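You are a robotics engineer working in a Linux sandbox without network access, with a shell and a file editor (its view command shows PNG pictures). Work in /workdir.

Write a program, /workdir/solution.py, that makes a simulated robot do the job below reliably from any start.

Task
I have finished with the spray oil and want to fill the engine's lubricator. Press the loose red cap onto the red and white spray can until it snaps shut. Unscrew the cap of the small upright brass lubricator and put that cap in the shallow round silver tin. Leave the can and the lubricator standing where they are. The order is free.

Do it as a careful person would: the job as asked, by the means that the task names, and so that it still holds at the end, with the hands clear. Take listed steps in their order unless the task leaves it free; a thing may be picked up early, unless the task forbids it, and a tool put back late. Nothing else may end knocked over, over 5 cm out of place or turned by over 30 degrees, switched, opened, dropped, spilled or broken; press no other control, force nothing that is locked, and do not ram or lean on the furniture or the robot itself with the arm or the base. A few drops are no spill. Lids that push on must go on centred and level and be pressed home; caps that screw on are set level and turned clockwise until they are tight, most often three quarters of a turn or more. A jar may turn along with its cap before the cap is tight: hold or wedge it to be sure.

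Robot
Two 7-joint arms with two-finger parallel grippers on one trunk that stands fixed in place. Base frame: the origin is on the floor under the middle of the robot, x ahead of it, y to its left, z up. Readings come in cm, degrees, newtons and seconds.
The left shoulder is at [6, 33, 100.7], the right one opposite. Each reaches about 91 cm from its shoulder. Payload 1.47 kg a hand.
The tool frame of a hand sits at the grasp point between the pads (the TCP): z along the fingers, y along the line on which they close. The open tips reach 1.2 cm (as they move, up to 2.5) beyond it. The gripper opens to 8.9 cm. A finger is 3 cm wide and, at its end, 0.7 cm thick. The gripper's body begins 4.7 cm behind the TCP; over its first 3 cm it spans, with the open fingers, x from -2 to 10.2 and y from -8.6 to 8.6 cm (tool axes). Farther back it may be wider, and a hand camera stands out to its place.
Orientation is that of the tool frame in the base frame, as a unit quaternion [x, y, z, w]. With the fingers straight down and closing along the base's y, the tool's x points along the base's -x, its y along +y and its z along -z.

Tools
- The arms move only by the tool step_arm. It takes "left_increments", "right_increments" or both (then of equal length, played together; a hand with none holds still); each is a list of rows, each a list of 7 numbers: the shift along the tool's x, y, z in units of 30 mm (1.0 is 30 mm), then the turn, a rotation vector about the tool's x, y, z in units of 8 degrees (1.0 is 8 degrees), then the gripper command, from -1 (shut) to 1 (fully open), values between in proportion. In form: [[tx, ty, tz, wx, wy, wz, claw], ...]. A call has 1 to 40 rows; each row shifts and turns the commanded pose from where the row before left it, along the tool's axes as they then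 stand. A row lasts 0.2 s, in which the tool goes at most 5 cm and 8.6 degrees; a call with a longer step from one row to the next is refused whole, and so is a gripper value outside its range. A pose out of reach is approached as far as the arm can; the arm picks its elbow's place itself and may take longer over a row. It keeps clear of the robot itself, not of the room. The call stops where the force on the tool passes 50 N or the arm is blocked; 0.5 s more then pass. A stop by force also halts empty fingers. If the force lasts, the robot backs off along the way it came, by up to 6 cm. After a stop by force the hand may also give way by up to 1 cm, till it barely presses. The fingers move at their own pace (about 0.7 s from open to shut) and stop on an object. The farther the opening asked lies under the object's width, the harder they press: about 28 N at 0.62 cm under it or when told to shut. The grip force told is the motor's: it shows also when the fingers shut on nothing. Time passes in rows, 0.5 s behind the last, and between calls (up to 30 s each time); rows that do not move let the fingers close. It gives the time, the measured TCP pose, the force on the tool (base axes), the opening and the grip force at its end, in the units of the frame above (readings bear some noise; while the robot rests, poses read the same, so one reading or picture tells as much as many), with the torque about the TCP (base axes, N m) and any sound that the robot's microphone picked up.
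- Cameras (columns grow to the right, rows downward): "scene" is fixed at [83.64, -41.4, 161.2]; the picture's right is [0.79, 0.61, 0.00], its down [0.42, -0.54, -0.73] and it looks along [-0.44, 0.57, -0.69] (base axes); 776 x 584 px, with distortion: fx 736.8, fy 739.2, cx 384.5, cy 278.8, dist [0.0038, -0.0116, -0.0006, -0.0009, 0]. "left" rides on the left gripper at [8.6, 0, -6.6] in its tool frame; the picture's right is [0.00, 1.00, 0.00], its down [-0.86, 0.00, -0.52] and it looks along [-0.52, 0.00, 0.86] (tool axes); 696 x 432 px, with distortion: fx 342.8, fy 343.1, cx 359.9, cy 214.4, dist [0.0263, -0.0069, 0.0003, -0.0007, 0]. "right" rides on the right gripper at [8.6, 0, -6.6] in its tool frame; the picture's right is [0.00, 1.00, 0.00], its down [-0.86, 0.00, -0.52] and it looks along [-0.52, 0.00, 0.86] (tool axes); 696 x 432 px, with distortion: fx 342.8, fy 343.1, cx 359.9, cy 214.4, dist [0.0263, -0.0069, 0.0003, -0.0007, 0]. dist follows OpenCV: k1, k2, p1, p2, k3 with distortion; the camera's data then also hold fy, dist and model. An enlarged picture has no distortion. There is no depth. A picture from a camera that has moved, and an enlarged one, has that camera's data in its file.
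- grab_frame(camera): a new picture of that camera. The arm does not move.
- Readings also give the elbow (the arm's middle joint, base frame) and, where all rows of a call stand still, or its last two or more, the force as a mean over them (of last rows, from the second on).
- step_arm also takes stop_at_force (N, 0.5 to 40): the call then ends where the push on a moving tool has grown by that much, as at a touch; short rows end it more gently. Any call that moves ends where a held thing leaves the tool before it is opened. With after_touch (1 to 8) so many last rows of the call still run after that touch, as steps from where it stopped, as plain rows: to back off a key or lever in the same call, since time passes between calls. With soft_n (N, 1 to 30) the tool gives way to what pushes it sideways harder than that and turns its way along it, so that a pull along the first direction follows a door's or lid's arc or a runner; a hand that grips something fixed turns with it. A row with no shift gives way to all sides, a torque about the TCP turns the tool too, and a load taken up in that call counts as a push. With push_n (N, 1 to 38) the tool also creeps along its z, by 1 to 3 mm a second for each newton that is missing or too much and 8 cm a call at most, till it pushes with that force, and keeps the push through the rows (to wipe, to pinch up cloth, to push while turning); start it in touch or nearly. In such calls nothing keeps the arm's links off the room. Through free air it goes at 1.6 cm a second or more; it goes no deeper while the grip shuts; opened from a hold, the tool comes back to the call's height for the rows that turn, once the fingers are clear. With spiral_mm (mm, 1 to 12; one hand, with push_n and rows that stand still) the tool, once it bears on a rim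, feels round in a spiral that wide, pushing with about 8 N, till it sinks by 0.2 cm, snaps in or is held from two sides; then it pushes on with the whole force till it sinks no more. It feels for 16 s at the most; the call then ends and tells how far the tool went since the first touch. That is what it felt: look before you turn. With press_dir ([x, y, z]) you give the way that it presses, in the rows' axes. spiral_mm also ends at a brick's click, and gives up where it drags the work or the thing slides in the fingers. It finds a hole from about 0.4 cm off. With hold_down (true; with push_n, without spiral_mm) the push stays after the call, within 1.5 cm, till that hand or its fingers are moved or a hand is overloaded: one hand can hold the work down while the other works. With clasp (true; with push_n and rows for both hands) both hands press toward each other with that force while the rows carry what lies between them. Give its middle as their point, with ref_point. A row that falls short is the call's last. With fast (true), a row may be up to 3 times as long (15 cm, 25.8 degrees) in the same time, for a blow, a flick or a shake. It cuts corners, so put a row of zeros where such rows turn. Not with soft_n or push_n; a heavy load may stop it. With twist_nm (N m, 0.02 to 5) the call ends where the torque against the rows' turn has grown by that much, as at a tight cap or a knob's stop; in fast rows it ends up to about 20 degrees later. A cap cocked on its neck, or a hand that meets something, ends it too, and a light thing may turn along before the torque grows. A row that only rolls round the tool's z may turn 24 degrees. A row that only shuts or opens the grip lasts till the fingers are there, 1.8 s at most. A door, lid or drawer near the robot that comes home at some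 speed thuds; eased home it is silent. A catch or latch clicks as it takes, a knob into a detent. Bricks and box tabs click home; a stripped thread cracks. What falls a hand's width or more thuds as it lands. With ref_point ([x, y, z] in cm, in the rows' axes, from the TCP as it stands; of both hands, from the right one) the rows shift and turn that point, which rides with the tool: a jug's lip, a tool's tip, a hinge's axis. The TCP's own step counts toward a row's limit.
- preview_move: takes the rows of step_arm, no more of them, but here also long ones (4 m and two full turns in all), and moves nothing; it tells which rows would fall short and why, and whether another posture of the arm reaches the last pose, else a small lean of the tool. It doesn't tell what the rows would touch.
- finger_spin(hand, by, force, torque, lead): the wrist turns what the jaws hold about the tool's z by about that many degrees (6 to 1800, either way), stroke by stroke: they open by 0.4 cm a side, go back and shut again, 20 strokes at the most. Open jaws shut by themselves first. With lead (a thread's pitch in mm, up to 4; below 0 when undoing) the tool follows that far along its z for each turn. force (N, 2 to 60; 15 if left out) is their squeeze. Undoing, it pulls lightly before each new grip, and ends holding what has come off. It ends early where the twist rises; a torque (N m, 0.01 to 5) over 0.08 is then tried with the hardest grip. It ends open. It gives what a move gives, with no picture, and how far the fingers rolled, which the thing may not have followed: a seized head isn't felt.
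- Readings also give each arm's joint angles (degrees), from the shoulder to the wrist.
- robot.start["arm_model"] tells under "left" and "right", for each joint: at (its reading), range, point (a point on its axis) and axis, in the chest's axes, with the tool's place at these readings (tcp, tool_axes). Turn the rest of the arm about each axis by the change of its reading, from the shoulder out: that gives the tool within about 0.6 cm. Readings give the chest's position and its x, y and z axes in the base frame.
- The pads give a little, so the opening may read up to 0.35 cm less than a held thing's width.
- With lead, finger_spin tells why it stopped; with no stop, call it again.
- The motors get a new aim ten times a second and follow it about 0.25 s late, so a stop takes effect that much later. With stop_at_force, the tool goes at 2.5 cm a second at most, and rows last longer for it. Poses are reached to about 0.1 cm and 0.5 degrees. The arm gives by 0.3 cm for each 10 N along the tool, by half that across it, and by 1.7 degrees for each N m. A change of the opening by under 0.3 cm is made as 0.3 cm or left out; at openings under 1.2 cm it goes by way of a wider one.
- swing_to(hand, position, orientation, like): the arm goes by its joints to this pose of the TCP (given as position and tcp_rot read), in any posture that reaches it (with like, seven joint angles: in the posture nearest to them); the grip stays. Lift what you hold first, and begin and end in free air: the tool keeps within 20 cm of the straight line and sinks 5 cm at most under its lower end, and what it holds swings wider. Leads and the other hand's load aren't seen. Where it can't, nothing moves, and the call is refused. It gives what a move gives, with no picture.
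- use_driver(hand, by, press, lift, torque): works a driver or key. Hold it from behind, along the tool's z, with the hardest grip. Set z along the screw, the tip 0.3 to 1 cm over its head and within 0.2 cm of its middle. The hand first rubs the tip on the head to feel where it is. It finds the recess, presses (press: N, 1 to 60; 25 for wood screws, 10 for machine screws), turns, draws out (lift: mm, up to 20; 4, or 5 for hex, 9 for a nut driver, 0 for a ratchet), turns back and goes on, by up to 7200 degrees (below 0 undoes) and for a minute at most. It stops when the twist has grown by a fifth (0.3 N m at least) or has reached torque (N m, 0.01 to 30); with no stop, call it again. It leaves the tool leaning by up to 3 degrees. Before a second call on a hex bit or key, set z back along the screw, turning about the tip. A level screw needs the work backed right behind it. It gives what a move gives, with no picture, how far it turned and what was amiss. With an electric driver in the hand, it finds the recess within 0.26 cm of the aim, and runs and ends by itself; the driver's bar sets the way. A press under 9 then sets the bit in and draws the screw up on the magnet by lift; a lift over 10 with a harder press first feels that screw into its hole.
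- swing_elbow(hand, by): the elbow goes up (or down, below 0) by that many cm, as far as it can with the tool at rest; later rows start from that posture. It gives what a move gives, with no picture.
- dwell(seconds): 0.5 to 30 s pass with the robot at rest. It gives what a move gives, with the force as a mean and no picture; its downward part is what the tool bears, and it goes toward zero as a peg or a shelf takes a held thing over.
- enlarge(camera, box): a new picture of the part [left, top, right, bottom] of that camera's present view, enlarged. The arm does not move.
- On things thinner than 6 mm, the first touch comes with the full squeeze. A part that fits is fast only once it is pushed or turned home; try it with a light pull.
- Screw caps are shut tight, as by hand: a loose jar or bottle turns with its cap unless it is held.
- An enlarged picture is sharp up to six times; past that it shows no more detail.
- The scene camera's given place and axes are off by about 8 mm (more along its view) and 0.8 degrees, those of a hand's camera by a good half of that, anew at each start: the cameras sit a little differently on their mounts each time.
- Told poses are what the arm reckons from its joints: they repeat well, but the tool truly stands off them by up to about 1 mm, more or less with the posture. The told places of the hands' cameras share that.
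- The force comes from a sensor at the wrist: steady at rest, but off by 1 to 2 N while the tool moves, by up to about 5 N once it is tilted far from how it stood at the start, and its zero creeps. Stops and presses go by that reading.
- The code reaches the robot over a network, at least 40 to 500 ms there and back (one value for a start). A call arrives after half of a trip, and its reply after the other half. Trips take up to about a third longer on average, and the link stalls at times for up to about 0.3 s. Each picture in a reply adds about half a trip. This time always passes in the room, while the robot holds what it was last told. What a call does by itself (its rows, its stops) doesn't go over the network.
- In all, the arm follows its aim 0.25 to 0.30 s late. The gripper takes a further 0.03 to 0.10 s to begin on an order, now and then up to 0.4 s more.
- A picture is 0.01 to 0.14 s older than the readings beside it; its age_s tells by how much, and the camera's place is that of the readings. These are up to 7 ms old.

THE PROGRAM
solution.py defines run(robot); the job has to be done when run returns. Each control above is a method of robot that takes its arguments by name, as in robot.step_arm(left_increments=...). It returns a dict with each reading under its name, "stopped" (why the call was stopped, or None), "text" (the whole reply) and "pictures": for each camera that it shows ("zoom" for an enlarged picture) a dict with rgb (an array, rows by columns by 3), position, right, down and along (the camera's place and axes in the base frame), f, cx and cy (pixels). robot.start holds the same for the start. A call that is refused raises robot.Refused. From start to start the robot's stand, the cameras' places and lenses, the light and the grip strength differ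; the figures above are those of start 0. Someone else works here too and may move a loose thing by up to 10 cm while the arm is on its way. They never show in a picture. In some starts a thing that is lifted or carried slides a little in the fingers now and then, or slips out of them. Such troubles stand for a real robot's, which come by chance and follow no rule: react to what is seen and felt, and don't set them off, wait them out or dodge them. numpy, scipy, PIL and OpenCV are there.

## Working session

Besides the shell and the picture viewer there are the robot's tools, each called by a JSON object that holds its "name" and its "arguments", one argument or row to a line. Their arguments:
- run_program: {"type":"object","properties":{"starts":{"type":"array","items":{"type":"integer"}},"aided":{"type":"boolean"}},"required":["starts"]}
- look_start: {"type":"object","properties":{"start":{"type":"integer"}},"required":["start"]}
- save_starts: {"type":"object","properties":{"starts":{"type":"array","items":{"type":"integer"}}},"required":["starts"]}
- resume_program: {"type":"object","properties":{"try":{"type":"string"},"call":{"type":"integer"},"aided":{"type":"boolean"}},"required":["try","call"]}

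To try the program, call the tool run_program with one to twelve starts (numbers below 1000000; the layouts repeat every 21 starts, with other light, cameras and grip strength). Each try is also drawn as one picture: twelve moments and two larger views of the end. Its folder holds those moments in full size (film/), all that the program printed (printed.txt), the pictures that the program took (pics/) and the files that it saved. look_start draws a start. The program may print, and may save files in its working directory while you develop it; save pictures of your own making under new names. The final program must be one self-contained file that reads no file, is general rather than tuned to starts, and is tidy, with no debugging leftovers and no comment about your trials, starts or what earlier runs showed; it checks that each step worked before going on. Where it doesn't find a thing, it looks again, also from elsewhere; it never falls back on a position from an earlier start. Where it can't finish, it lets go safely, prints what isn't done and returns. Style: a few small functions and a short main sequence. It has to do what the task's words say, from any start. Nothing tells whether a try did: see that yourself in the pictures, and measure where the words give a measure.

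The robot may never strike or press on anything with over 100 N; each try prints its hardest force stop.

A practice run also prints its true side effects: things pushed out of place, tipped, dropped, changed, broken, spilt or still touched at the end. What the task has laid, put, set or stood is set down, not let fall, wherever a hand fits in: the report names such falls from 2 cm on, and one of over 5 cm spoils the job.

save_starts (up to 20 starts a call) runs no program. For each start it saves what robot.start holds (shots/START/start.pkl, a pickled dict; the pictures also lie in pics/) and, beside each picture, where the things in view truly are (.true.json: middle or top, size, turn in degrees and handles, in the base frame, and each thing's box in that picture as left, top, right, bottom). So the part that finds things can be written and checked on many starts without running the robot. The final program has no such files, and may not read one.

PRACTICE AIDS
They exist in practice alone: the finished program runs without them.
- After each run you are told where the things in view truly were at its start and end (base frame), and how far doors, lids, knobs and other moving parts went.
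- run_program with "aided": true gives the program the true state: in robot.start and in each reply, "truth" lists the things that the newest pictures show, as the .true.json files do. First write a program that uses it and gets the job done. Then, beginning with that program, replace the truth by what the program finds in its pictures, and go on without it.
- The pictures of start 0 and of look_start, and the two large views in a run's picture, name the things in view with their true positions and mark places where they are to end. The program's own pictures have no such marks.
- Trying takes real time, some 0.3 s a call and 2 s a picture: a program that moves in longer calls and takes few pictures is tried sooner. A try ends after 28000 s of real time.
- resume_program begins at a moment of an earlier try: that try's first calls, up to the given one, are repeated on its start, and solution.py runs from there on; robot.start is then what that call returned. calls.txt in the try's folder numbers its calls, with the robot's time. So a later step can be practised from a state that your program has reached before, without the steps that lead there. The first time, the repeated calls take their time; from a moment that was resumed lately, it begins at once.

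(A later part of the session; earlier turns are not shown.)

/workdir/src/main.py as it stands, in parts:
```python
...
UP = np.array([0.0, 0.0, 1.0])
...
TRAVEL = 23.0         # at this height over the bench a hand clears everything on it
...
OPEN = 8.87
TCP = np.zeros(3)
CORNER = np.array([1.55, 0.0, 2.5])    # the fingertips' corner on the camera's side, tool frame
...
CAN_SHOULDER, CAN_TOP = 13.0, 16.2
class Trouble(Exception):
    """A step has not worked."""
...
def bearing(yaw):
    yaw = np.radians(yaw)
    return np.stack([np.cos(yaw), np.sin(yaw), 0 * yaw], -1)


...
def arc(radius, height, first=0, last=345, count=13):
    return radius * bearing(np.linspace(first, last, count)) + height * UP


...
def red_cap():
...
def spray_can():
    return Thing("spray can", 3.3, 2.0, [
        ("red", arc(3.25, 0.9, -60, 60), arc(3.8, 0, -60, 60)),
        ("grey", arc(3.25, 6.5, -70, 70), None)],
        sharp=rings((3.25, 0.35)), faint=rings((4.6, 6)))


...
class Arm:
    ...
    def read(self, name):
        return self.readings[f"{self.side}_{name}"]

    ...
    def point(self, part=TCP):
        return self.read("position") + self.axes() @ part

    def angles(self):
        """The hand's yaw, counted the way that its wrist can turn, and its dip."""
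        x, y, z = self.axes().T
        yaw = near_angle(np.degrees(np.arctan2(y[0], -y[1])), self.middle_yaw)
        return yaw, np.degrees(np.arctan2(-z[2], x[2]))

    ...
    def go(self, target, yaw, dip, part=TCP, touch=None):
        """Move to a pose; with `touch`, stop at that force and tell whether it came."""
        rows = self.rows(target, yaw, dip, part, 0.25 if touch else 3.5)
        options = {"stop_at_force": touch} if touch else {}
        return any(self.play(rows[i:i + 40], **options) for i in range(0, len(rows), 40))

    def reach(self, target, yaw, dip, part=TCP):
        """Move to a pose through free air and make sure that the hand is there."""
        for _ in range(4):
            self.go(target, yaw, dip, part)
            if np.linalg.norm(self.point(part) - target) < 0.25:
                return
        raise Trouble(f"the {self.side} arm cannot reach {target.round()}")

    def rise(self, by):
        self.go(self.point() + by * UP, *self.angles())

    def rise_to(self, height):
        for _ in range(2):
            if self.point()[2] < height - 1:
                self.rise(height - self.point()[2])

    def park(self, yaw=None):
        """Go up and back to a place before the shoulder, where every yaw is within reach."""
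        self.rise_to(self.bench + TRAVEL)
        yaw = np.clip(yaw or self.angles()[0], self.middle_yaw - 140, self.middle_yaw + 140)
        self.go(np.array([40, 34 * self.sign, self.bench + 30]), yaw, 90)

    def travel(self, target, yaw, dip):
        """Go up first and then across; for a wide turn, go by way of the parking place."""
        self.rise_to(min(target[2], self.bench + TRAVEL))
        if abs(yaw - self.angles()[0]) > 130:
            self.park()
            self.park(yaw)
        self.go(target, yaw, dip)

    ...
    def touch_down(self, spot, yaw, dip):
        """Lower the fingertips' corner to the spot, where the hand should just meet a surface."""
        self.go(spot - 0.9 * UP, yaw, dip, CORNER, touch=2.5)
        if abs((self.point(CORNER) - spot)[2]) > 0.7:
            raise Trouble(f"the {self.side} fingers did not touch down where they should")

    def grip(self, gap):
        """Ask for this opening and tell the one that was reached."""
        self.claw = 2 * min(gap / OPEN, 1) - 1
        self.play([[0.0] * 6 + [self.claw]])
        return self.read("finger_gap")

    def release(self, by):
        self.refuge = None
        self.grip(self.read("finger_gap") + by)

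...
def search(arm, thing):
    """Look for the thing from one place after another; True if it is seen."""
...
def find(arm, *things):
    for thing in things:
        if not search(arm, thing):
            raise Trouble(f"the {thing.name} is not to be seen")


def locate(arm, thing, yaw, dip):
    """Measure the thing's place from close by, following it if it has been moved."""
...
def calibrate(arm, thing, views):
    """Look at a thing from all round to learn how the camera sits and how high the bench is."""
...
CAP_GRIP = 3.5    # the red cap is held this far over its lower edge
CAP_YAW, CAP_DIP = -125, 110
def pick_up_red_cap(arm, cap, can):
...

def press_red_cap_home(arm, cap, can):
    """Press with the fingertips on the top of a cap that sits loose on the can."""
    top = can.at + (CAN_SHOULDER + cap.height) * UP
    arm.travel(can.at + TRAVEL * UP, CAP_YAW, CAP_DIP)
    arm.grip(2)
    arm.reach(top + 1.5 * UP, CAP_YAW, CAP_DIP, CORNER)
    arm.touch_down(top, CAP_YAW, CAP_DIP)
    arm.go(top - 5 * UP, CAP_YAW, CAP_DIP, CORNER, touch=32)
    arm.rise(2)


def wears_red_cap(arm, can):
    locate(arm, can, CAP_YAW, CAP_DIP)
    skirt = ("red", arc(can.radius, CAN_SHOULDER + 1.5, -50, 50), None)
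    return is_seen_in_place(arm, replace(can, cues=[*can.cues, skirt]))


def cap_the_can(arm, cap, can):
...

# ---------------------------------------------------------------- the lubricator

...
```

{"name": "resume_program", "arguments": {
  "try": "029_start57",
  "call": 43,
  "aided": true
}}

```text
start 57: the program ran to its end; ended at 102 s after 46 calls; force stops 0; side effects: lubricant can/cap is still touched; picture: runs/030_start57/film.png
truly, at the start (base frame, cm): penetrating oil can middle [62.5, -5.0, 96.1], turned -90.0 degrees; brass lubricator middle [62.5, 14.4, 89.7], turned -90.0 degrees; lubricator cap middle [62.5, 15.0, 91.8], turned -90.0 degrees; lid middle [64.0, -17.0, 90.3], turned -90.0 degrees
truly, at the end (base frame, cm): penetrating oil can middle [62.5, -5.1, 96.1], turned -91.0 degrees; brass lubricator middle [62.5, 14.4, 89.7], turned -90.0 degrees; lid middle [62.3, -5.4, 103.3], turned -91.0 degrees; connecting rod middle [76.5, 1.5, 89.0], turned -119.0 degrees; big end nut middle [78.5, 0.3, 90.0], turned -119.0 degrees; big end cap middle [79.4, -0.1, 89.3], turned -119.0 degrees; lubricator cap middle [62.5, 15.0, 91.8], turned -90.0 degrees; crankshaft middle [80.0, 3.5, 89.9], turned -119.0 degrees; strap cap middle [81.0, 7.0, 89.7], turned -119.0 degrees; pump eccentric rod middle [77.6, -20.7, 88.4], turned -120.0 degrees; eccentric rod middle [83.9, 5.4, 89.7], turned -119.0 degrees; brass pump eccentric middle [76.0, -23.6, 89.0], turned 60.0 degrees; pump strap cap middle [76.0, -23.5, 88.4], turned -124.0 degrees; odd bearing cap middle [87.0, 4.9, 88.5], turned -122.0 degrees; nut tin middle [74.5, 21.0, 88.8], turned -90.0 degrees; bright steel bar middle [85.5, -28.5, 88.5],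 turned -125.0 degrees
    [ 62.72  -4.97 104.33] 6.48 [([62.1, -5.6, 103.5], 5), ([62.5, -5.1, 96.1], 0)] 
[1.4, 1.1, 1.9] [0.06, 0.04, 0.03]    [ 62.73  -4.94 104.28] 6.48 [([62.1, -5.6, 103.5], 5), ([62.5, -5.1, 96.1], 0)] 
[1.0, 1.1, 3.7] [-0.03, 0.09, 0.03]    [ 62.78  -4.94 104.22] 6.48 [([62.1, -5.5, 103.4], 5), ([62.5, -5.1, 96.1], 0)] 
[1.0, 1.2, 5.9] [-0.05, 0.15, 0.02]    [ 62.79  -4.93 104.22] 6.48 [([62.1, -5.5, 103.4], 4), ([62.5, -5.1, 96.1], 0)] 
[1.2, 1.4, 7.1] [-0.01, 0.11, 0.01]    [ 62.76  -4.97 104.21] 6.48 [([62.1, -5.6, 103.4], 5), ([62.4, -5.1, 96.1], 0)] 
[0.9, 1.2, 8.3] [-0.01, 0.14, 0.01]    [ 62.83  -4.92 104.19] 6.48 [([62.2, -5.5, 103.4], 4), ([62.5, -5.1, 96.1], 0)] 
[1.2, 1.4, 10.6] [0.02, 0.14, 0.02]    [ 62.83  -4.93 104.18] 6.48 [([62.2, -5.5, 103.4], 4), ([62.5, -5.1, 96.1], 0)] 
[1.1, 1.4, 11.8] [0.02, 0.14, 0.03]    [ 62.81  -4.91 104.17] 6.48 [([62.2, -5.5, 103.4], 4), ([62.5, -5.1, 96.1], 0)] 
[0.6, 1.2, 13.2] [0.02, 0.16, 0.03]    [ 62.83  -4.91 104.15] 6.48 [([62.2, -5.5, 103.4], 4), ([62.5, -5.1, 96.1], 0)] 
[-0.3, 0.8, 15.6] [0.05, 0.2, 0.03]    [ 62.84  -4.91 104.14] 6.48 [([62.2, -5.5, 103.4], 3), ([62.5, -5.1, 96.1], 0)] 
[1.2, 1.9, 16.7] [0.06, 0.19, 0.04]    [ 62.83  -4.92 104.13] 6.48 [([62.2, -5.5, 103.4], 3), ([62.5, -5.1, 96.1], 0)] 
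[-1.1, 1.2, 17.0] [0.05, 0.12, 0.03]    [ 62.87  -4.94 104.03] 6.48 [([62.3, -5.5, 103.4], 4), ([62.5, -5.1, 96.1], 0)] 
[1.3, 1.9, 15.8] [-0.01, 0.21, 0.05]    [ 62.87  -4.96 103.77] 6.48 [([62.3, -5.5, 103.4], 4), ([62.5, -5.1, 96.1], 0)] 
[0.7, 1.8, 17.8] [0.02, 0.23, 0.04]    [ 62.86  -4.97 103.76] 6.48 [([62.3, -5.5, 103.4], 3), ([62.5, -5.1, 96.1], 0)] 
[-1.5, 1.1, 18.8] [0.0, 0.23, 0.03]    [ 62.89  -4.96 103.73] 6.48 [([62.3, -5.4, 103.3], 2), ([62.5, -5.1, 96.1], 0)]
```

```bash
cd /workdir && cat > dev/xh.py <<'EOF'

def setup(robot, side="right", claw=-1.0):
    np.set_printoptions(precision=2, suppress=True, linewidth=200)
    R = dict(robot.start); R.update(robot.dwell(seconds=0.5)); robot.start.update(R)
    robot.start["pictures"] = {s: robot.grab_frame(camera=s)["pictures"][s] for s in (side,)}
    a = Arm(robot, side, R); a.claw = claw
    def truth(tag=''):
        T = {t['name']: t for c in (side, "scene") for t in robot.grab_frame(camera=c).get("truth", [])}
        print(tag, a.point(), a.read('force'), a.read('finger_gap'), [(T[n]['centre'], T[n]['tilt']) for n in ("lid", "penetrating oil can") if n in T], a.heard, (a.readings['stopped'] or '')[:150])
    truth('start')
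    return a, truth
EOF
cat > dev/x5.py <<'EOF'
def run(robot):
    a, truth = setup(robot)
    a.grip(7.5); truth('open')
    a.grip(0); truth('shut')
    a.go(a.point() - 3 * UP, CAP_YAW, CAP_DIP, touch=20); truth('press')
    a.grip(OPEN); truth('open')
EOF
cat src/main.py dev/xh.py dev/x5.py > solution.py
```

```text
(no output)
```

{"name": "resume_program", "arguments": {
  "try": "029_start57",
  "call": 43,
  "aided": true
}}

```text
start 57: the program ran to its end; ended at 85 s after 16 calls; force stops 0; side effects: none; picture: runs/031_start57/film.png
truly, at the start (base frame, cm): penetrating oil can middle [62.5, -5.0, 96.1], turned -90.0 degrees; brass lubricator middle [62.5, 14.4, 89.7], turned -90.0 degrees; lubricator cap middle [62.5, 15.0, 91.8], turned -90.0 degrees; lid middle [64.0, -17.0, 90.3], turned -90.0 degrees
truly, at the end (base frame, cm): penetrating oil can middle [62.5, -5.0, 96.1], turned -90.0 degrees; brass lubricator middle [62.5, 14.4, 89.7], turned -90.0 degrees; lid middle [62.0, -5.7, 103.4], turned -91.0 degrees; connecting rod middle [76.5, 1.5, 89.0], turned -119.0 degrees; big end nut middle [78.5, 0.3, 90.0], turned -119.0 degrees; big end cap middle [79.4, -0.1, 89.3], turned -119.0 degrees; lubricator cap middle [62.5, 15.0, 91.8], turned -90.0 degrees; crankshaft middle [80.0, 3.5, 89.9], turned -119.0 degrees; strap cap middle [81.0, 7.0, 89.7], turned -119.0 degrees; eccentric rod middle [83.9, 5.4, 89.7], turned -119.0 degrees; odd bearing cap middle [87.0, 4.9, 88.5], turned -122.0 degrees; nut tin middle [74.5, 21.0, 88.8], turned -90.0 degrees; crosshead middle [101.0, -5.0, 88.8], turned -15.0 degrees; crosshead middle [102.5, -2.5, 88.8], turned -65.0 degrees; second connecting rod middle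 [80.3, 31.1, 89.0], turned -76.0 degrees; bare eccentric middle [85.5, 29.0, 89.0], turned -40.0 degrees
start [ 62.72  -4.97 104.33] [1.4, 0.8, 1.2] 6.48 [([62.1, -5.6, 103.5], 5), ([62.5, -5.1, 96.1], 0)]  
open [ 62.7   -4.98 104.31] [0.6, -0.2, 0.2] 7.48 [([62.0, -5.7, 103.4], 8), ([62.5, -5.0, 96.1], 0)]  
shut [ 62.71  -4.98 104.33] [0.3, -0.2, 0.2] 6.48 [([62.0, -5.7, 103.4], 8), ([62.5, -5.0, 96.1], 0)]  
press [ 62.82  -4.94 103.26] [-0.3, -0.1, 0.5] 6.48 [([62.1, -5.6, 103.4], 6), ([62.5, -5.0, 96.1], 0)]  stopped in row 13 (right hand): the force on the tool changed by as much as was asked; the commanded pose now lies on the row's line, as far along as 
open [ 62.73  -5.02 103.17] [0.4, -0.4, 0.0] 8.88 [([62.0, -5.7, 103.4], 8), ([62.5, -5.0, 96.1], 0)]
```

```bash
cd /workdir && cat > dev/x5.py <<'EOF'
def run(robot):
    a, truth = setup(robot, claw=1.0)
    can = spray_can(); can.at = np.array([62.7, -5.07, 87.89])
    seat = can.at + (CAN_SHOULDER + CAP_GRIP) * UP; top = can.at + 17.6 * UP
    a.travel(can.at + TRAVEL * UP, CAP_YAW, CAP_DIP)
    for yaw, dip in ((CAP_YAW, 90), (CAP_YAW + 90, 90)):
        a.grip(OPEN); truth('open')
        a.go(seat, yaw, dip, touch=3); truth('there'); print(a.angles())
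        a.grip(0); truth('shut')
    a.grip(OPEN); truth('open')
    a.rise(6); a.grip(3)
    a.reach(top + 4 * UP, yaw, dip); a.go(top, yaw, dip, touch=2.5); truth('touch')
    a.go(top - 3 * UP, yaw, dip, touch=32); truth('press')
    a.rise(2)
EOF
cat src/main.py dev/xh.py dev/x5.py > solution.py
```

```text
(no output)
```

{"name": "resume_program", "arguments": {
  "try": "029_start57",
  "call": 45,
  "aided": true
}}

```text
start 57: the program ran to its end; ended at 120 s after 38 calls; force stops 0; side effects: none; picture: runs/032_start57/film.png
truly, at the start (base frame, cm): penetrating oil can middle [62.5, -5.0, 96.1], turned -90.0 degrees; brass lubricator middle [62.5, 14.4, 89.7], turned -90.0 degrees; lubricator cap middle [62.5, 15.0, 91.8], turned -90.0 degrees; lid middle [64.0, -17.0, 90.3], turned -90.0 degrees
truly, at the end (base frame, cm): penetrating oil can middle [62.5, -5.0, 96.1], turned -96.0 degrees; brass lubricator middle [62.5, 14.4, 89.7], turned -90.0 degrees; lid middle [62.5, -5.0, 103.4], turned -90.0 degrees; big end nut middle [78.5, 0.3, 90.0], turned -119.0 degrees; connecting rod middle [76.5, 1.5, 89.0], turned -119.0 degrees; lubricator cap middle [62.5, 15.0, 91.8], turned -90.0 degrees; big end cap middle [79.4, -0.1, 89.3], turned -119.0 degrees; crankshaft middle [80.0, 3.5, 89.9], turned -119.0 degrees; strap cap middle [81.0, 7.0, 89.7], turned -119.0 degrees; eccentric rod middle [83.9, 5.4, 89.7], turned -119.0 degrees; odd bearing cap middle [87.0, 4.9, 88.5], turned -122.0 degrees; nut tin middle [74.5, 21.0, 88.8], turned -90.0 degrees
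start [ 62.64  -5.04 103.17] [0.2, -0.3, -0.2] 8.88 [([62.1, -5.6, 103.4], 5), ([62.4, -5.1, 96.1], 0)]  
open [ 62.73  -5.02 110.99] [0.1, -0.5, 0.2] 8.88 [([62.1, -5.6, 103.4], 5), ([62.4, -5.1, 96.1], 0)]  
there [ 62.74  -5.05 104.4 ] [0.1, 0.0, -0.2] 8.88 [([62.1, -5.6, 103.4], 5), ([62.4, -5.1, 96.1], 0)]  
(np.float64(-124.87167607973271), np.float64(90.36204098115567))
shut [ 62.7   -5.06 104.33] [0.3, -0.2, -0.2] 6.48 [([62.1, -5.6, 103.5], 5), ([62.5, -5.1, 96.1], 0)]  
open [ 62.7   -5.06 104.33] [0.3, -0.2, -0.2] 8.88 [([62.1, -5.6, 103.4], 5), ([62.5, -5.1, 96.1], 0)]  
there [ 62.67  -5.05 104.38] [0.2, -0.5, -0.3] 8.88 [([62.1, -5.6, 103.4], 5), ([62.5, -5.1, 96.1], 0)]  
(np.float64(-35.16632632684855), np.float64(89.9307458028243))
shut [ 62.68  -5.05 104.33] [-0.3, -1.0, -0.1] 6.48 [([62.6, -5.0, 103.5], 0), ([62.5, -5.0, 96.1], 0)]  
open [ 62.68  -5.05 104.34] [0.1, -0.6, -0.1] 8.88 [([62.5, -5.0, 103.4], 0), ([62.5, -5.0, 96.1], 0)]  
touch [ 62.63  -5.07 108.15] [-0.4, 0.0, 0.4] 2.96 [([62.5, -5.0, 103.4], 0), ([62.5, -5.0, 96.1], 0)] snap stopped in row 7 (right hand): the force on the tool changed by as much as was asked; the commanded pose now lies on the row's line, as far along as t
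press [ 62.6   -5.09 108.15] [0.2, 0.4, 2.1] 2.96 [([62.5, -5.0, 103.4], 0), ([62.5, -5.0, 96.1], 0)] snap stopped in row 13 (right hand): the force on the tool changed by as much as was asked; the commanded pose now lies on the row's line, as far along as
```

```bash
cd /workdir && python3 - <<'EOF'
s=open('src/main.py').read()
a=s.index('def press_red_cap_home'); b=s.index('def wears_red_cap')
s=s[:a]+'''def press_red_cap_home(arm, cap, can):
    """Square a cap that sits loose on the can by grips from two sides; then press on its top."""
    arm.travel(can.at + TRAVEL * UP, CAP_YAW, 90)
    arm.grip(OPEN)
    for yaw in (CAP_YAW, CAP_YAW + 90):
        arm.go(can.at + (CAN_SHOULDER + CAP_GRIP) * UP, yaw, 90, touch=3)
        arm.grip(0)
        arm.grip(OPEN)
    arm.rise_to(arm.bench + TRAVEL)
    arm.grip(3)
    top = can.at + CORNER[0] * bearing(yaw) + (CAN_SHOULDER + cap.height) * UP
    arm.touch_down(top, yaw, 90)
    arm.go(top - 5 * UP, yaw, 90, CORNER, touch=32)
    arm.rise(2)


'''+s[b:]
open('src/main.py','w').write(s)
EOF
cat > dev/x4.py <<'EOF'

_put = put_red_cap_on
_n = [0]
def put_red_cap_on(arm, can):
    import zlib
    rng = np.random.default_rng(zlib.crc32(str(arm.lens.round(2)).encode() + str(arm.cast).encode()))
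    if _n[0]: return _put(arm, can)
    _n[0] = 1
    off = bearing(rng.uniform(0, 360)) * rng.uniform(0.6, 1.5)
    print("offset", off.round(2))
    _put(arm, replace(can, at=can.at + off))
_seen = is_seen_in_place
def is_seen_in_place(arm, thing):
    return bool(arm.refuge) or _seen(arm, thing)
def open_the_lubricator(*a): pass
EOF
cat src/main.py dev/x4.py src/dbg.py > solution.py
```

```text
(no output)
```

{"name": "run_program", "arguments": {
  "starts": [0,1,2,3,4,5,57],
  "aided": true
}}

```text
start 0: the program ran to its end; ended at 73 s after 63 calls; force stops 0; side effects: none; picture: runs/033_start0/film.png
truly, at the start (base frame, cm): penetrating oil can middle [57.5, -5.0, 96.1], turned -90.0 degrees; brass lubricator middle [57.5, 14.4, 89.7], turned -90.0 degrees; lid middle [59.0, -17.0, 90.3], turned -90.0 degrees; lubricator cap middle [57.5, 15.0, 91.8], turned -90.0 degrees
truly, at the end (base frame, cm): penetrating oil can middle [58.3, -5.9, 96.1], turned -89.0 degrees; brass lubricator middle [57.5, 14.4, 89.7], turned -90.0 degrees; lid middle [58.3, -5.9, 103.3], turned -91.0 degrees; lubricator cap middle [57.5, 15.0, 91.8], turned -90.0 degrees; 5 BA spanner middle [70.0, -38.0, 88.1], turned -20.0 degrees; 7 BA spanner middle [70.5, -41.5, 88.1], turned -8.0 degrees; nut tin middle [69.5, 21.0, 88.8], turned -90.0 degrees; brass pump eccentric middle [71.0, -23.6, 89.0], turned 60.0 degrees; pump strap cap middle [71.0, -23.5, 88.4], turned -124.0 degrees
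offset [ 0.88 -0.8   0.  ]

start 1: the program ran to its end; ended at 205 s after 103 calls; force stops 0; side effects: none; picture: runs/033_start1/film.png
truly, at the start (base frame, cm): penetrating oil can middle [57.5, 0.0, 96.1], turned -90.0 degrees; brass lubricator middle [57.5, 19.4, 89.7], turned -90.0 degrees; lid middle [59.0, -12.0, 90.3], turned -90.0 degrees; lubricator cap middle [57.5, 20.0, 91.8], turned -90.0 degrees
truly, at the end (base frame, cm): penetrating oil can middle [57.5, 0.0, 96.1], turned -90.0 degrees; brass lubricator middle [57.5, 19.4, 89.7], turned -90.0 degrees; lubricator cap middle [57.5, 20.0, 91.8], turned -90.0 degrees; lid middle [57.5, 0.0, 103.3], turned -91.0 degrees; 5 BA spanner middle [70.0, -33.0, 88.1], turned -20.0 degrees; nut tin middle [69.5, 26.0, 88.8], turned -90.0 degrees; 7 BA spanner middle [70.5, -36.5, 88.1], turned -8.0 degrees; oil brush middle [60.5, -58.5, 88.5], turned -78.0 degrees
offset [0.89 0.63 0.  ]
Trouble: the red cap does not come down on the can's shoulder

start 2: the program ran to its end; ended at 86 s after 63 calls; force stops 0; side effects: none; picture: runs/033_start2/film.png
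truly, at the start (base frame, cm): penetrating oil can middle [62.5, -5.0, 96.1], turned -90.0 degrees; brass lubricator middle [62.5, 14.4, 89.7], turned -90.0 degrees; lubricator cap middle [62.5, 15.0, 91.8], turned -90.0 degrees
truly, at the end (base frame, cm): penetrating oil can middle [63.3, -4.3, 96.1], turned -89.0 degrees; brass lubricator middle [62.5, 14.4, 89.7], turned -90.0 degrees; lubricator cap middle [62.5, 15.0, 91.8], turned -90.0 degrees; lid middle [63.3, -4.3, 103.3], turned -91.0 degrees
offset [0.71 0.55 0.  ]

start 3: the program ran to its end; ended at 84 s after 63 calls; force stops 0; side effects: none; picture: runs/033_start3/film.png
truly, at the start (base frame, cm): penetrating oil can middle [57.5, -5.0, 96.1], turned -90.0 degrees; brass lubricator middle [57.5, 14.4, 89.7], turned -90.0 degrees; lubricator cap middle [57.5, 15.0, 91.8], turned -90.0 degrees; lid middle [59.0, -17.0, 90.3], turned -90.0 degrees
truly, at the end (base frame, cm): penetrating oil can middle [58.0, -4.4, 96.1], turned -91.0 degrees; brass lubricator middle [57.5, 14.4, 89.7], turned -90.0 degrees; lubricator cap middle [57.5, 15.0, 91.8], turned -90.0 degrees; lid middle [58.0, -4.4, 103.3], turned -90.0 degrees; 5 BA spanner middle [70.0, -38.0, 88.1], turned -20.0 degrees; 7 BA spanner middle [70.5, -41.5, 88.1], turned -8.0 degrees; nut tin middle [69.5, 21.0, 88.8], turned -90.0 degrees; brass pump eccentric middle [71.0, -23.6, 89.0], turned 60.0 degrees; pump strap cap middle [71.0, -23.5, 88.4], turned -124.0 degrees
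offset [0.65 0.69 0.  ]

start 4: the program ran to its end; ended at 75 s after 63 calls; force stops 0; side effects: none; picture: runs/033_start4/film.png
truly, at the start (base frame, cm): penetrating oil can middle [57.5, 0.0, 96.1], turned -90.0 degrees; brass lubricator middle [57.5, 19.4, 89.7], turned -90.0 degrees; lid middle [59.0, -12.0, 90.3], turned -90.0 degrees; lubricator cap middle [57.5, 20.0, 91.8], turned -90.0 degrees
truly, at the end (base frame, cm): penetrating oil can middle [57.4, -0.3, 96.1], turned -90.0 degrees; brass lubricator middle [57.5, 19.4, 89.7], turned -90.0 degrees; lubricator cap middle [57.5, 20.0, 91.8], turned -90.0 degrees; lid middle [57.4, -0.3, 103.3], turned -90.0 degrees; 5 BA spanner middle [70.0, -33.0, 88.1], turned -20.0 degrees; nut tin middle [69.5, 26.0, 88.8], turned -90.0 degrees; 7 BA spanner middle [70.5, -36.5, 88.1], turned -8.0 degrees; oil brush middle [60.5, -58.5, 88.5], turned -78.0 degrees
truly, parts that move: pump strap liner turns from 0 (shut) to 360 (open) degrees: 0 at the start, 0 to 0 on the way, 0 at the end
offset [-0.23 -0.77  0.  ]

start 5: the program ran to its end; ended at 159 s after 103 calls; force stops 0; side effects: none; picture: runs/033_start5/film.png
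truly, at the start (base frame, cm): penetrating oil can middle [62.5, -5.0, 96.1], turned -90.0 degrees; brass lubricator middle [62.5, 14.4, 89.7], turned -90.0 degrees; lubricator cap middle [62.5, 15.0, 91.8], turned -90.0 degrees
truly, at the end (base frame, cm): penetrating oil can middle [62.5, -5.0, 96.1], turned -90.0 degrees; brass lubricator middle [62.5, 14.4, 89.7], turned -90.0 degrees; lid middle [62.5, -5.0, 103.3], turned -91.0 degrees; lubricator cap middle [62.5, 15.0, 91.8], turned -90.0 degrees
truly, parts that move: pump strap liner turns from 0 (shut) to 360 (open) degrees: 0 at the start, 0 to 0 on the way, 0 at the end
offset [ 1.21 -0.82  0.  ]
Trouble: the red cap does not come down on the can's shoulder

start 57: the program ran to its end; ended at 92 s after 63 calls; force stops 0; side effects: none; picture: runs/033_start57/film.png
truly, at the start (base frame, cm): penetrating oil can middle [62.5, -5.0, 96.1], turned -90.0 degrees; brass lubricator middle [62.5, 14.4, 89.7], turned -90.0 degrees; lubricator cap middle [62.5, 15.0, 91.8], turned -90.0 degrees; lid middle [64.0, -17.0, 90.3], turned -90.0 degrees
truly, at the end (base frame, cm): penetrating oil can middle [62.4, -5.3, 96.1], turned -89.0 degrees; brass lubricator middle [62.5, 14.4, 89.7], turned -90.0 degrees; lid middle [62.4, -5.3, 103.3], turned -89.0 degrees; lubricator cap middle [62.5, 15.0, 91.8], turned -90.0 degrees
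truly, parts that move: pump strap liner turns from 0 (shut) to 360 (open) degrees: 0 at the start, 0 to 0 on the way, 0 at the end
offset [ 0.02 -0.65  0.  ]
```

```bash
cd /workdir && cat > dev/x4.py <<'EOF'

_go = Arm.go
_n = [0]
def _go2(s, target, yaw, dip, part=TCP, touch=None):
    if touch == 3 and s.refuge and s.side == "right" and not _n[0]:
        import zlib
        rng = np.random.default_rng(zlib.crc32(str(s.cast).encode()))
        _n[0] = 1
        off = bearing(rng.uniform(0, 360)) * rng.uniform(0.7, 1.3)
        _go(s, s.point() + off - 1.0 * UP, yaw, dip)
        s.release(OPEN)
        T = {t['name']: t for t in s.robot.grab_frame(camera="scene")["truth"]}
        print(off.round(1), T['lid']['centre'], T['lid']['tilt'])
        raise Trouble("injected drop")
    return _go(s, target, yaw, dip, part, touch)
Arm.go = _go2
def open_the_lubricator(*a): pass
EOF
cat src/main.py dev/x4.py src/dbg.py > solution.py
```

```text
(no output)
```

{"name": "run_program", "arguments": {
  "starts": [0,1,2,4,5],
  "aided": true
}}

```text
start 0: the program ran to its end; ended at 132 s after 94 calls; force stops 0; side effects: none; picture: runs/034_start0/film.png
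truly, at the start (base frame, cm): penetrating oil can middle [57.5, -5.0, 96.1], turned -90.0 degrees; brass lubricator middle [57.5, 14.4, 89.7], turned -90.0 degrees; lid middle [59.0, -17.0, 90.3], turned -90.0 degrees; lubricator cap middle [57.5, 15.0, 91.8], turned -90.0 degrees
truly, at the end (base frame, cm): penetrating oil can middle [57.6, -5.0, 96.1], turned -89.0 degrees; brass lubricator middle [57.5, 14.4, 89.7], turned -90.0 degrees; lubricator cap middle [57.5, 15.0, 91.8], turned -90.0 degrees; lid middle [57.6, -5.0, 103.3], turned -98.0 degrees; 5 BA spanner middle [70.0, -38.0, 88.1], turned -20.0 degrees; 7 BA spanner middle [70.5, -41.5, 88.1], turned -8.0 degrees; nut tin middle [69.5, 21.0, 88.8], turned -90.0 degrees
truly, parts that move: pump strap liner turns from 0 (shut) to 360 (open) degrees: 0 at the start, 0 to 0 on the way, 0 at the end
[-0.8  0.8  0. ] [56.7, -5.2, 103.5] 9
Trouble: injected drop

start 1: the program ran to its end; ended at 356 s after 181 calls; force stops 0; side effects: none; picture: runs/034_start1/film.png
truly, at the start (base frame, cm): penetrating oil can middle [57.5, 0.0, 96.1], turned -90.0 degrees; brass lubricator middle [57.5, 19.4, 89.7], turned -90.0 degrees; lid middle [59.0, -12.0, 90.3], turned -90.0 degrees; lubricator cap middle [57.5, 20.0, 91.8], turned -90.0 degrees
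truly, at the end (base frame, cm): penetrating oil can middle [57.5, 0.0, 96.1], turned -90.0 degrees; brass lubricator middle [57.5, 19.4, 89.7], turned -90.0 degrees; lubricator cap middle [57.5, 20.0, 91.8], turned -90.0 degrees; lid middle [58.2, 2.0, 103.2], turned -80.0 degrees; 5 BA spanner middle [70.0, -33.0, 88.1], turned -20.0 degrees; nut tin middle [69.5, 26.0, 88.8], turned -90.0 degrees; 7 BA spanner middle [70.5, -36.5, 88.1], turned -8.0 degrees; oil brush middle [60.5, -58.5, 88.5], turned -78.0 degrees
truly, parts that move: oil can pump slides from 0 (shut) to 11 (open) mm: -0 at the start, -0 to -0 on the way, -0 at the end
[-1.1 -0.3  0. ] [58.2, 2.0, 103.2] 29
Trouble: injected drop
Trouble: the red cap is not to be seen
Trouble: the red cap is not to be seen
Trouble: the red cap is not to be seen
Trouble: the red cap is not to be seen
Not done: the red cap is not snapped onto the spray can

start 2: the program ran to its end; ended at 158 s after 96 calls; force stops 0; side effects: none; picture: runs/034_start2/film.png
truly, at the start (base frame, cm): penetrating oil can middle [62.5, -5.0, 96.1], turned -90.0 degrees; brass lubricator middle [62.5, 14.4, 89.7], turned -90.0 degrees; lubricator cap middle [62.5, 15.0, 91.8], turned -90.0 degrees
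truly, at the end (base frame, cm): penetrating oil can middle [62.5, -5.2, 96.1], turned -89.0 degrees; brass lubricator middle [62.5, 14.4, 89.7], turned -90.0 degrees; lid middle [62.5, -5.2, 103.3], turned -99.0 degrees; lubricator cap middle [62.5, 15.0, 91.8], turned -90.0 degrees
[-0.7 -1.1  0. ] [62.1, -5.5, 103.4] 6
Trouble: injected drop

start 4: the program ran to its end; ended at 133 s after 92 calls; force stops 0; side effects: none; picture: runs/034_start4/film.png
truly, at the start (base frame, cm): penetrating oil can middle [57.5, 0.0, 96.1], turned -90.0 degrees; brass lubricator middle [57.5, 19.4, 89.7], turned -90.0 degrees; lid middle [59.0, -12.0, 90.3], turned -90.0 degrees; lubricator cap middle [57.5, 20.0, 91.8], turned -90.0 degrees
truly, at the end (base frame, cm): penetrating oil can middle [57.5, 0.0, 96.1], turned -90.0 degrees; brass lubricator middle [57.5, 19.4, 89.7], turned -90.0 degrees; lubricator cap middle [57.5, 20.0, 91.8], turned -90.0 degrees; lid middle [57.5, 0.0, 103.3], turned -91.0 degrees; 5 BA spanner middle [70.0, -33.0, 88.1], turned -20.0 degrees; nut tin middle [69.5, 26.0, 88.8], turned -90.0 degrees; 7 BA spanner middle [70.5, -36.5, 88.1], turned -8.0 degrees; oil brush middle [60.5, -58.5, 88.5], turned -78.0 degrees
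[-0.5  1.   0. ] [57.5, 0.0, 103.4] 0
Trouble: injected drop

start 5: the program ran to its end; ended at 291 s after 183 calls; force stops 0; side effects: none; picture: runs/034_start5/film.png
truly, at the start (base frame, cm): penetrating oil can middle [62.5, -5.0, 96.1], turned -90.0 degrees; brass lubricator middle [62.5, 14.4, 89.7], turned -90.0 degrees; lubricator cap middle [62.5, 15.0, 91.8], turned -90.0 degrees
truly, at the end (base frame, cm): penetrating oil can middle [62.5, -5.0, 96.1], turned -90.0 degrees; brass lubricator middle [62.5, 14.4, 89.7], turned -90.0 degrees; lubricator cap middle [62.5, 15.0, 91.8], turned -90.0 degrees; lid middle [64.6, -4.3, 103.3], turned -90.0 degrees
truly, parts that move: pump strap liner turns from 0 (shut) to 360 (open) degrees: 0 at the start, 0 to 0 on the way, 0 at the end; big end liner turns from 0 (shut) to 360 (open) degrees: 0 at the start, 0 to 0 on the way, 0 at the end
[-0.2 -1.1  0. ] [64.6, -4.3, 103.3] 34
Trouble: injected drop
Trouble: the red cap is not to be seen
Trouble: the red cap is not to be seen
Trouble: the red cap is not to be seen
Trouble: the red cap is not to be seen
Not done: the red cap is not snapped onto the spray can
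```

```bash
cd /workdir && python3 - <<'EOF'
s=open('src/main.py').read()
a=s.index('def wears_red_cap'); b=s.index('# ---------------------------------------------------------------- the lubricator')
s=s[:a]+'''def check_red_cap_is_on(arm, can):
    locate(arm, can, CAP_YAW, CAP_DIP)
    red_top = ("red", arc(2.0, CAN_TOP), None)
    if not is_seen_in_place(arm, replace(can, cues=[*can.cues, red_top])):
        raise Trouble("the red cap is not seen on the can")


def cap_the_can(arm, cap, can):
    find(arm, can)
    if search(arm, cap):
        if not arm.correction.any():
            calibrate(arm, cap, [(165, 115), (130, 90), (20, 70), (-50, 90), (CAP_YAW, CAP_DIP)])
        locate(arm, can, CAP_YAW, CAP_DIP)
        pick_up_red_cap(arm, cap, can)
        put_red_cap_on(arm, can)
    check_red_cap_is_on(arm, can)
    if "snap" not in arm.heard:
        press_red_cap_home(arm, cap, can)
    if "snap" not in arm.heard:
        raise Trouble("the red cap has not snapped on")


'''+s[b:]
open('src/main.py','w').write(s)
EOF
cat src/main.py dev/x4.py src/dbg.py > solution.py
```

```text
(no output)
```

{"name": "run_program", "arguments": {
  "starts": [1,5,7,8],
  "aided": true
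}}

```text
start 1: the program ran to its end; ended at 186 s after 99 calls; force stops 0; side effects: none; picture: runs/035_start1/film.png
truly, at the start (base frame, cm): penetrating oil can middle [57.5, 0.0, 96.1], turned -90.0 degrees; brass lubricator middle [57.5, 19.4, 89.7], turned -90.0 degrees; lid middle [59.0, -12.0, 90.3], turned -90.0 degrees; lubricator cap middle [57.5, 20.0, 91.8], turned -90.0 degrees
truly, at the end (base frame, cm): penetrating oil can middle [57.5, 0.0, 96.1], turned -90.0 degrees; brass lubricator middle [57.5, 19.4, 89.7], turned -90.0 degrees; lubricator cap middle [57.5, 20.0, 91.8], turned -90.0 degrees; lid middle [57.5, 0.0, 103.3], turned -104.0 degrees; nut tin middle [69.5, 26.0, 88.8], turned -90.0 degrees; 5 BA spanner middle [70.0, -33.0, 88.1], turned -20.0 degrees; 7 BA spanner middle [70.5, -36.5, 88.1], turned -8.0 degrees; oil brush middle [60.5, -58.5, 88.5], turned -78.0 degrees
truly, parts that move: oil can pump slides from 0 (shut) to 11 (open) mm: -0 at the start, -0 to -0 on the way, -0 at the end
[-1.1 -0.3  0. ] [57.5, 0.0, 103.4] 0
Trouble: injected drop

start 5: the program ran to its end; ended at 150 s after 101 calls; force stops 0; side effects: none; picture: runs/035_start5/film.png
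truly, at the start (base frame, cm): penetrating oil can middle [62.5, -5.0, 96.1], turned -90.0 degrees; brass lubricator middle [62.5, 14.4, 89.7], turned -90.0 degrees; lubricator cap middle [62.5, 15.0, 91.8], turned -90.0 degrees
truly, at the end (base frame, cm): penetrating oil can middle [62.4, -5.1, 96.1], turned -90.0 degrees; brass lubricator middle [62.5, 14.4, 89.7], turned -90.0 degrees; lid middle [62.4, -5.1, 103.3], turned -100.0 degrees; lubricator cap middle [62.5, 15.0, 91.8], turned -90.0 degrees
[-0.2 -1.1  0. ] [62.5, -6.0, 103.5] 11
Trouble: injected drop

start 7: the program ran to its end; ended at 137 s after 99 calls; force stops 0; side effects: none; picture: runs/035_start7/film.png
truly, at the start (base frame, cm): penetrating oil can middle [57.5, 0.0, 96.1], turned -90.0 degrees; brass lubricator middle [57.5, 19.4, 89.7], turned -90.0 degrees; lubricator cap middle [57.5, 20.0, 91.8], turned -90.0 degrees; lid middle [59.0, -12.0, 90.3], turned -90.0 degrees
truly, at the end (base frame, cm): penetrating oil can middle [57.6, 0.0, 96.1], turned -90.0 degrees; brass lubricator middle [57.5, 19.4, 89.7], turned -90.0 degrees; lubricator cap middle [57.5, 20.0, 91.8], turned -90.0 degrees; lid middle [57.6, 0.0, 103.3], turned -92.0 degrees; nut tin middle [69.5, 26.0, 88.8], turned -90.0 degrees; 5 BA spanner middle [70.0, -33.0, 88.1], turned -20.0 degrees; 7 BA spanner middle [70.5, -36.5, 88.1], turned -8.0 degrees; second big end nut middle [73.9, 38.3, 88.9], turned -76.0 degrees
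[0.6 0.5 0. ] [56.9, -0.3, 103.4] 6
Trouble: injected drop

start 8: the program ran to its end; ended at 154 s after 101 calls; force stops 0; side effects: none; picture: runs/035_start8/film.png
truly, at the start (base frame, cm): penetrating oil can middle [62.5, -5.0, 96.1], turned -90.0 degrees; brass lubricator middle [62.5, 14.4, 89.7], turned -90.0 degrees; lid middle [64.0, -17.0, 90.3], turned -90.0 degrees; lubricator cap middle [62.5, 15.0, 91.8], turned -90.0 degrees
truly, at the end (base frame, cm): penetrating oil can middle [62.5, -5.0, 96.1], turned -90.0 degrees; brass lubricator middle [62.5, 14.4, 89.7], turned -90.0 degrees; lid middle [62.5, -5.0, 103.3], turned -91.0 degrees; lubricator cap middle [62.5, 15.0, 91.8], turned -90.0 degrees
[-0.1  0.9  0. ] [62.5, -5.0, 103.4] 0
Trouble: injected drop
```

```bash
cd /workdir && for s in 1 5; do grep CAL runs/034_start$s/log.txt; ls runs/034_start$s/pics/*scene.png; sed -n '38,54p' runs/034_start$s/calls.txt | tr '\n' ';'; echo; done; cat > dev/x5.py <<'EOF'
def run(robot):
    a, truth = setup(robot, claw=1.0)
    can = spray_can(); can.at = a.point() * (1, 1, 0) + 88 * UP; a.correction[0] = 1e-6
    g = Arm.grip
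    def grip(s, gap):
        r = g(s, gap); truth('grip %.1f' % gap); return r
    Arm.grip = grip
    for i in range(3):
        try:
            a.park(); check_red_cap_is_on(a, can); press_red_cap_home(a, red_cap(), can)
            if 'snap' in a.heard: break
        except Trouble as t: print(t)
EOF
sed -i 's/(a.readings\[.stopped.\] or ..)\[:150\]/(a.readings["stopped"] or "")[:20]/' dev/xh.py; cat src/main.py dev/xh.py dev/x5.py > solution.py
```

```text
   CAL [ 58.88 -12.02  87.91] 5.167340447734646 [ 0.05 -0.19 -1.32  0.11  0.13  0.11] 0.013784154315533996
runs/034_start1/pics/000_scene.png
runs/034_start1/pics/063_scene.png
38 66.0 s step_arm;39 66.4 s grab_frame;40 68.8 s step_arm;41 69.2 s grab_frame;42 69.9 s grab_frame;43 72.3 s step_arm;44 72.7 s grab_frame;45 74.1 s step_arm;46 74.6 s grab_frame;47 76.0 s step_arm;48 76.4 s grab_frame;49 78.2 s step_arm;50 78.7 s grab_frame;51 80.1 s step_arm;52 81.4 s step_arm;53 82.7 s step_arm;54 84.0 s step_arm;
   CAL [ 63.98 -17.02  87.96] 74.94823900417862 [ 0.01  0.34  1.17 -0.03 -0.07 -0.01] 0.012138036246363094
runs/034_start5/pics/000_scene.png
runs/034_start5/pics/058_scene.png
38 48.9 s step_arm;39 49.0 s grab_frame;40 50.9 s step_arm;41 51.0 s grab_frame;42 51.2 s grab_frame;43 53.0 s step_arm;44 53.2 s grab_frame;45 54.2 s step_arm;46 54.4 s grab_frame;47 55.5 s step_arm;48 55.6 s grab_frame;49 57.0 s step_arm;50 57.1 s grab_frame;51 58.2 s step_arm;52 59.0 s step_arm;53 59.9 s step_arm;54 60.9 s step_arm;
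```

{"name": "resume_program", "arguments": {
  "try": "034_start1",
  "call": 50,
  "aided": true
}}

```text
start 1: the program ran to its end; ended at 230 s after 92 calls; force stops 0; side effects: lubricant can was pushed out of place; lubricant can/cap is still touched; picture: runs/036_start1/film.png
truly, at the start (base frame, cm): penetrating oil can middle [57.5, 0.0, 96.1], turned -90.0 degrees; brass lubricator middle [57.5, 19.4, 89.7], turned -90.0 degrees; lid middle [59.0, -12.0, 90.3], turned -90.0 degrees; lubricator cap middle [57.5, 20.0, 91.8], turned -90.0 degrees
truly, at the end (base frame, cm): penetrating oil can middle [60.1, -0.2, 96.1], turned -52.0 degrees; brass lubricator middle [57.5, 19.4, 89.7], turned -90.0 degrees; lid middle [58.4, 1.0, 103.2], turned -23.0 degrees; big end nut middle [73.5, 5.3, 90.0], turned -119.0 degrees; connecting rod middle [71.5, 6.5, 89.0], turned -119.0 degrees; big end cap middle [74.4, 4.9, 89.3], turned -119.0 degrees; lubricator cap middle [57.5, 20.0, 91.8], turned -90.0 degrees; crankshaft middle [75.0, 8.5, 89.9], turned -119.0 degrees; strap nut middle [76.9, 11.3, 91.1], turned -119.0 degrees; strap cap middle [76.0, 12.0, 89.7], turned -119.0 degrees; eccentric rod middle [78.9, 10.4, 89.7], turned -119.0 degrees; pump eccentric rod middle [72.6, -15.7, 88.4], turned -120.0 degrees; brass pump eccentric middle [71.0, -18.6, 89.0], turned 60.0 degrees; pump strap cap middle [71.0, -18.5, 88.4], turned -124.0 degrees; odd bearing cap middle [82.0, 9.9, 88.5], turned -122.0 degrees; nut tin middle [69.5, 26.0, 88.8], turned -90.0 degrees
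truly, parts that move: pump strap liner turns from 0 (shut) to 360 (open) degrees: 0 at the start, 0 to 0 on the way, 0 at the end
start [ 56.31  -0.43 107.41] [-0.4, 0.3, 0.3] 8.9 [([58.2, 2.0, 103.2], 29), ([57.5, 0.0, 96.1], 0)]  
grip 8.9 [ 58.     0.44 111.09] [-0.3, 0.2, 0.3] 8.9 [([58.2, 2.0, 103.2], 29), ([57.5, 0.0, 96.1], 0)]  
grip 0.0 [ 57.97   0.51 104.64] [-1.0, 0.5, 0.7] 6.53 [([58.7, 1.6, 103.2], 29), ([57.5, 0.0, 96.1], 0)]  
grip 8.9 [ 57.97   0.51 104.64] [-0.5, 0.2, 0.5] 8.9 [([58.7, 1.6, 103.2], 29), ([57.5, 0.0, 96.1], 0)]  
grip 0.0 [ 57.99   0.48 104.5 ] [-0.4, -0.1, 2.6] 6.27 [([55.8, 2.4, 103.4], 26), ([56.9, 0.6, 96.1], 0)]  
grip 8.9 [ 57.98   0.53 104.47] [-0.3, 0.3, 0.4] 8.9 [([55.8, 2.4, 103.2], 29), ([56.9, 0.6, 96.1], 0)]  
grip 3.0 [ 58.03   0.6  110.93] [-0.5, 0.3, 0.2] 3.01 [([55.8, 2.4, 103.2], 29), ([56.9, 0.6, 96.1], 0)]  
grip 8.9 [ 57.35   1.12 111.11] [-0.3, 0.5, 0.4] 8.9 [([56.0, 2.4, 103.2], 29), ([56.8, 0.5, 96.1], 0)]  
grip 0.0 [ 57.47   1.07 107.86] [0.3, 0.0, 20.9] 2.62 [([56.7, 1.6, 103.1], 31), ([58.5, 0.5, 96.1], 0)]  
grip 8.9 [ 57.61   1.03 108.34] [-0.5, 0.6, 0.3] 8.9 [([56.7, 1.8, 103.2], 29), ([58.5, 0.6, 96.1], 0)]  
grip 0.0 [ 57.03   1.12 102.39] [0.3, 1.2, 2.6] 6.59 [([56.5, 1.5, 103.2], 29), ([58.2, 0.3, 96.1], 0)]  
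grip 8.9 [ 57.     1.09 102.28] [-0.5, 0.5, 0.4] 8.9 [([56.5, 1.5, 103.2], 29), ([58.2, 0.3, 96.1], 0)]  
grip 3.0 [ 57.03   1.1  110.99] [-0.4, 0.6, 0.5] 2.94 [([56.5, 1.5, 103.2], 29), ([58.2, 0.3, 96.1], 0)]  
the right fingers did not touch down where they should
grip 8.9 [ 58.41   0.42 110.98] [-0.4, 0.5, 0.3] 8.9 [([56.5, 1.5, 103.2], 29), ([58.2, 0.3, 96.1], 0)]  
grip 0.0 [ 58.71   0.79 106.89] [0.4, 0.0, 18.7] 4.35 [([57.9, 0.6, 103.1], 35), ([59.7, -0.6, 96.1], 0)]  
grip 8.9 [ 58.75   0.72 107.4 ] [-0.5, 0.5, 0.2] 8.9 [([58.0, 0.6, 103.2], 29), ([59.7, -0.6, 96.1], 0)]  
grip 0.0 [ 58.59   0.91 102.79] [-1.6, -1.0, 5.1] 6.46 [([58.4, 1.0, 103.2], 29), ([60.1, -0.2, 96.1], 0)]  
grip 8.9 [ 58.59   0.91 102.79] [-0.4, 0.5, 0.3] 8.9 [([58.4, 1.0, 103.2], 30), ([60.1, -0.2, 96.1], 0)]  
grip 3.0 [ 58.42   0.92 110.67] [-0.5, 0.6, 0.3] 2.94 [([58.4, 1.0, 103.2], 30), ([60.1, -0.2, 96.1], 0)]  
the right fingers did not touch down where they should
```

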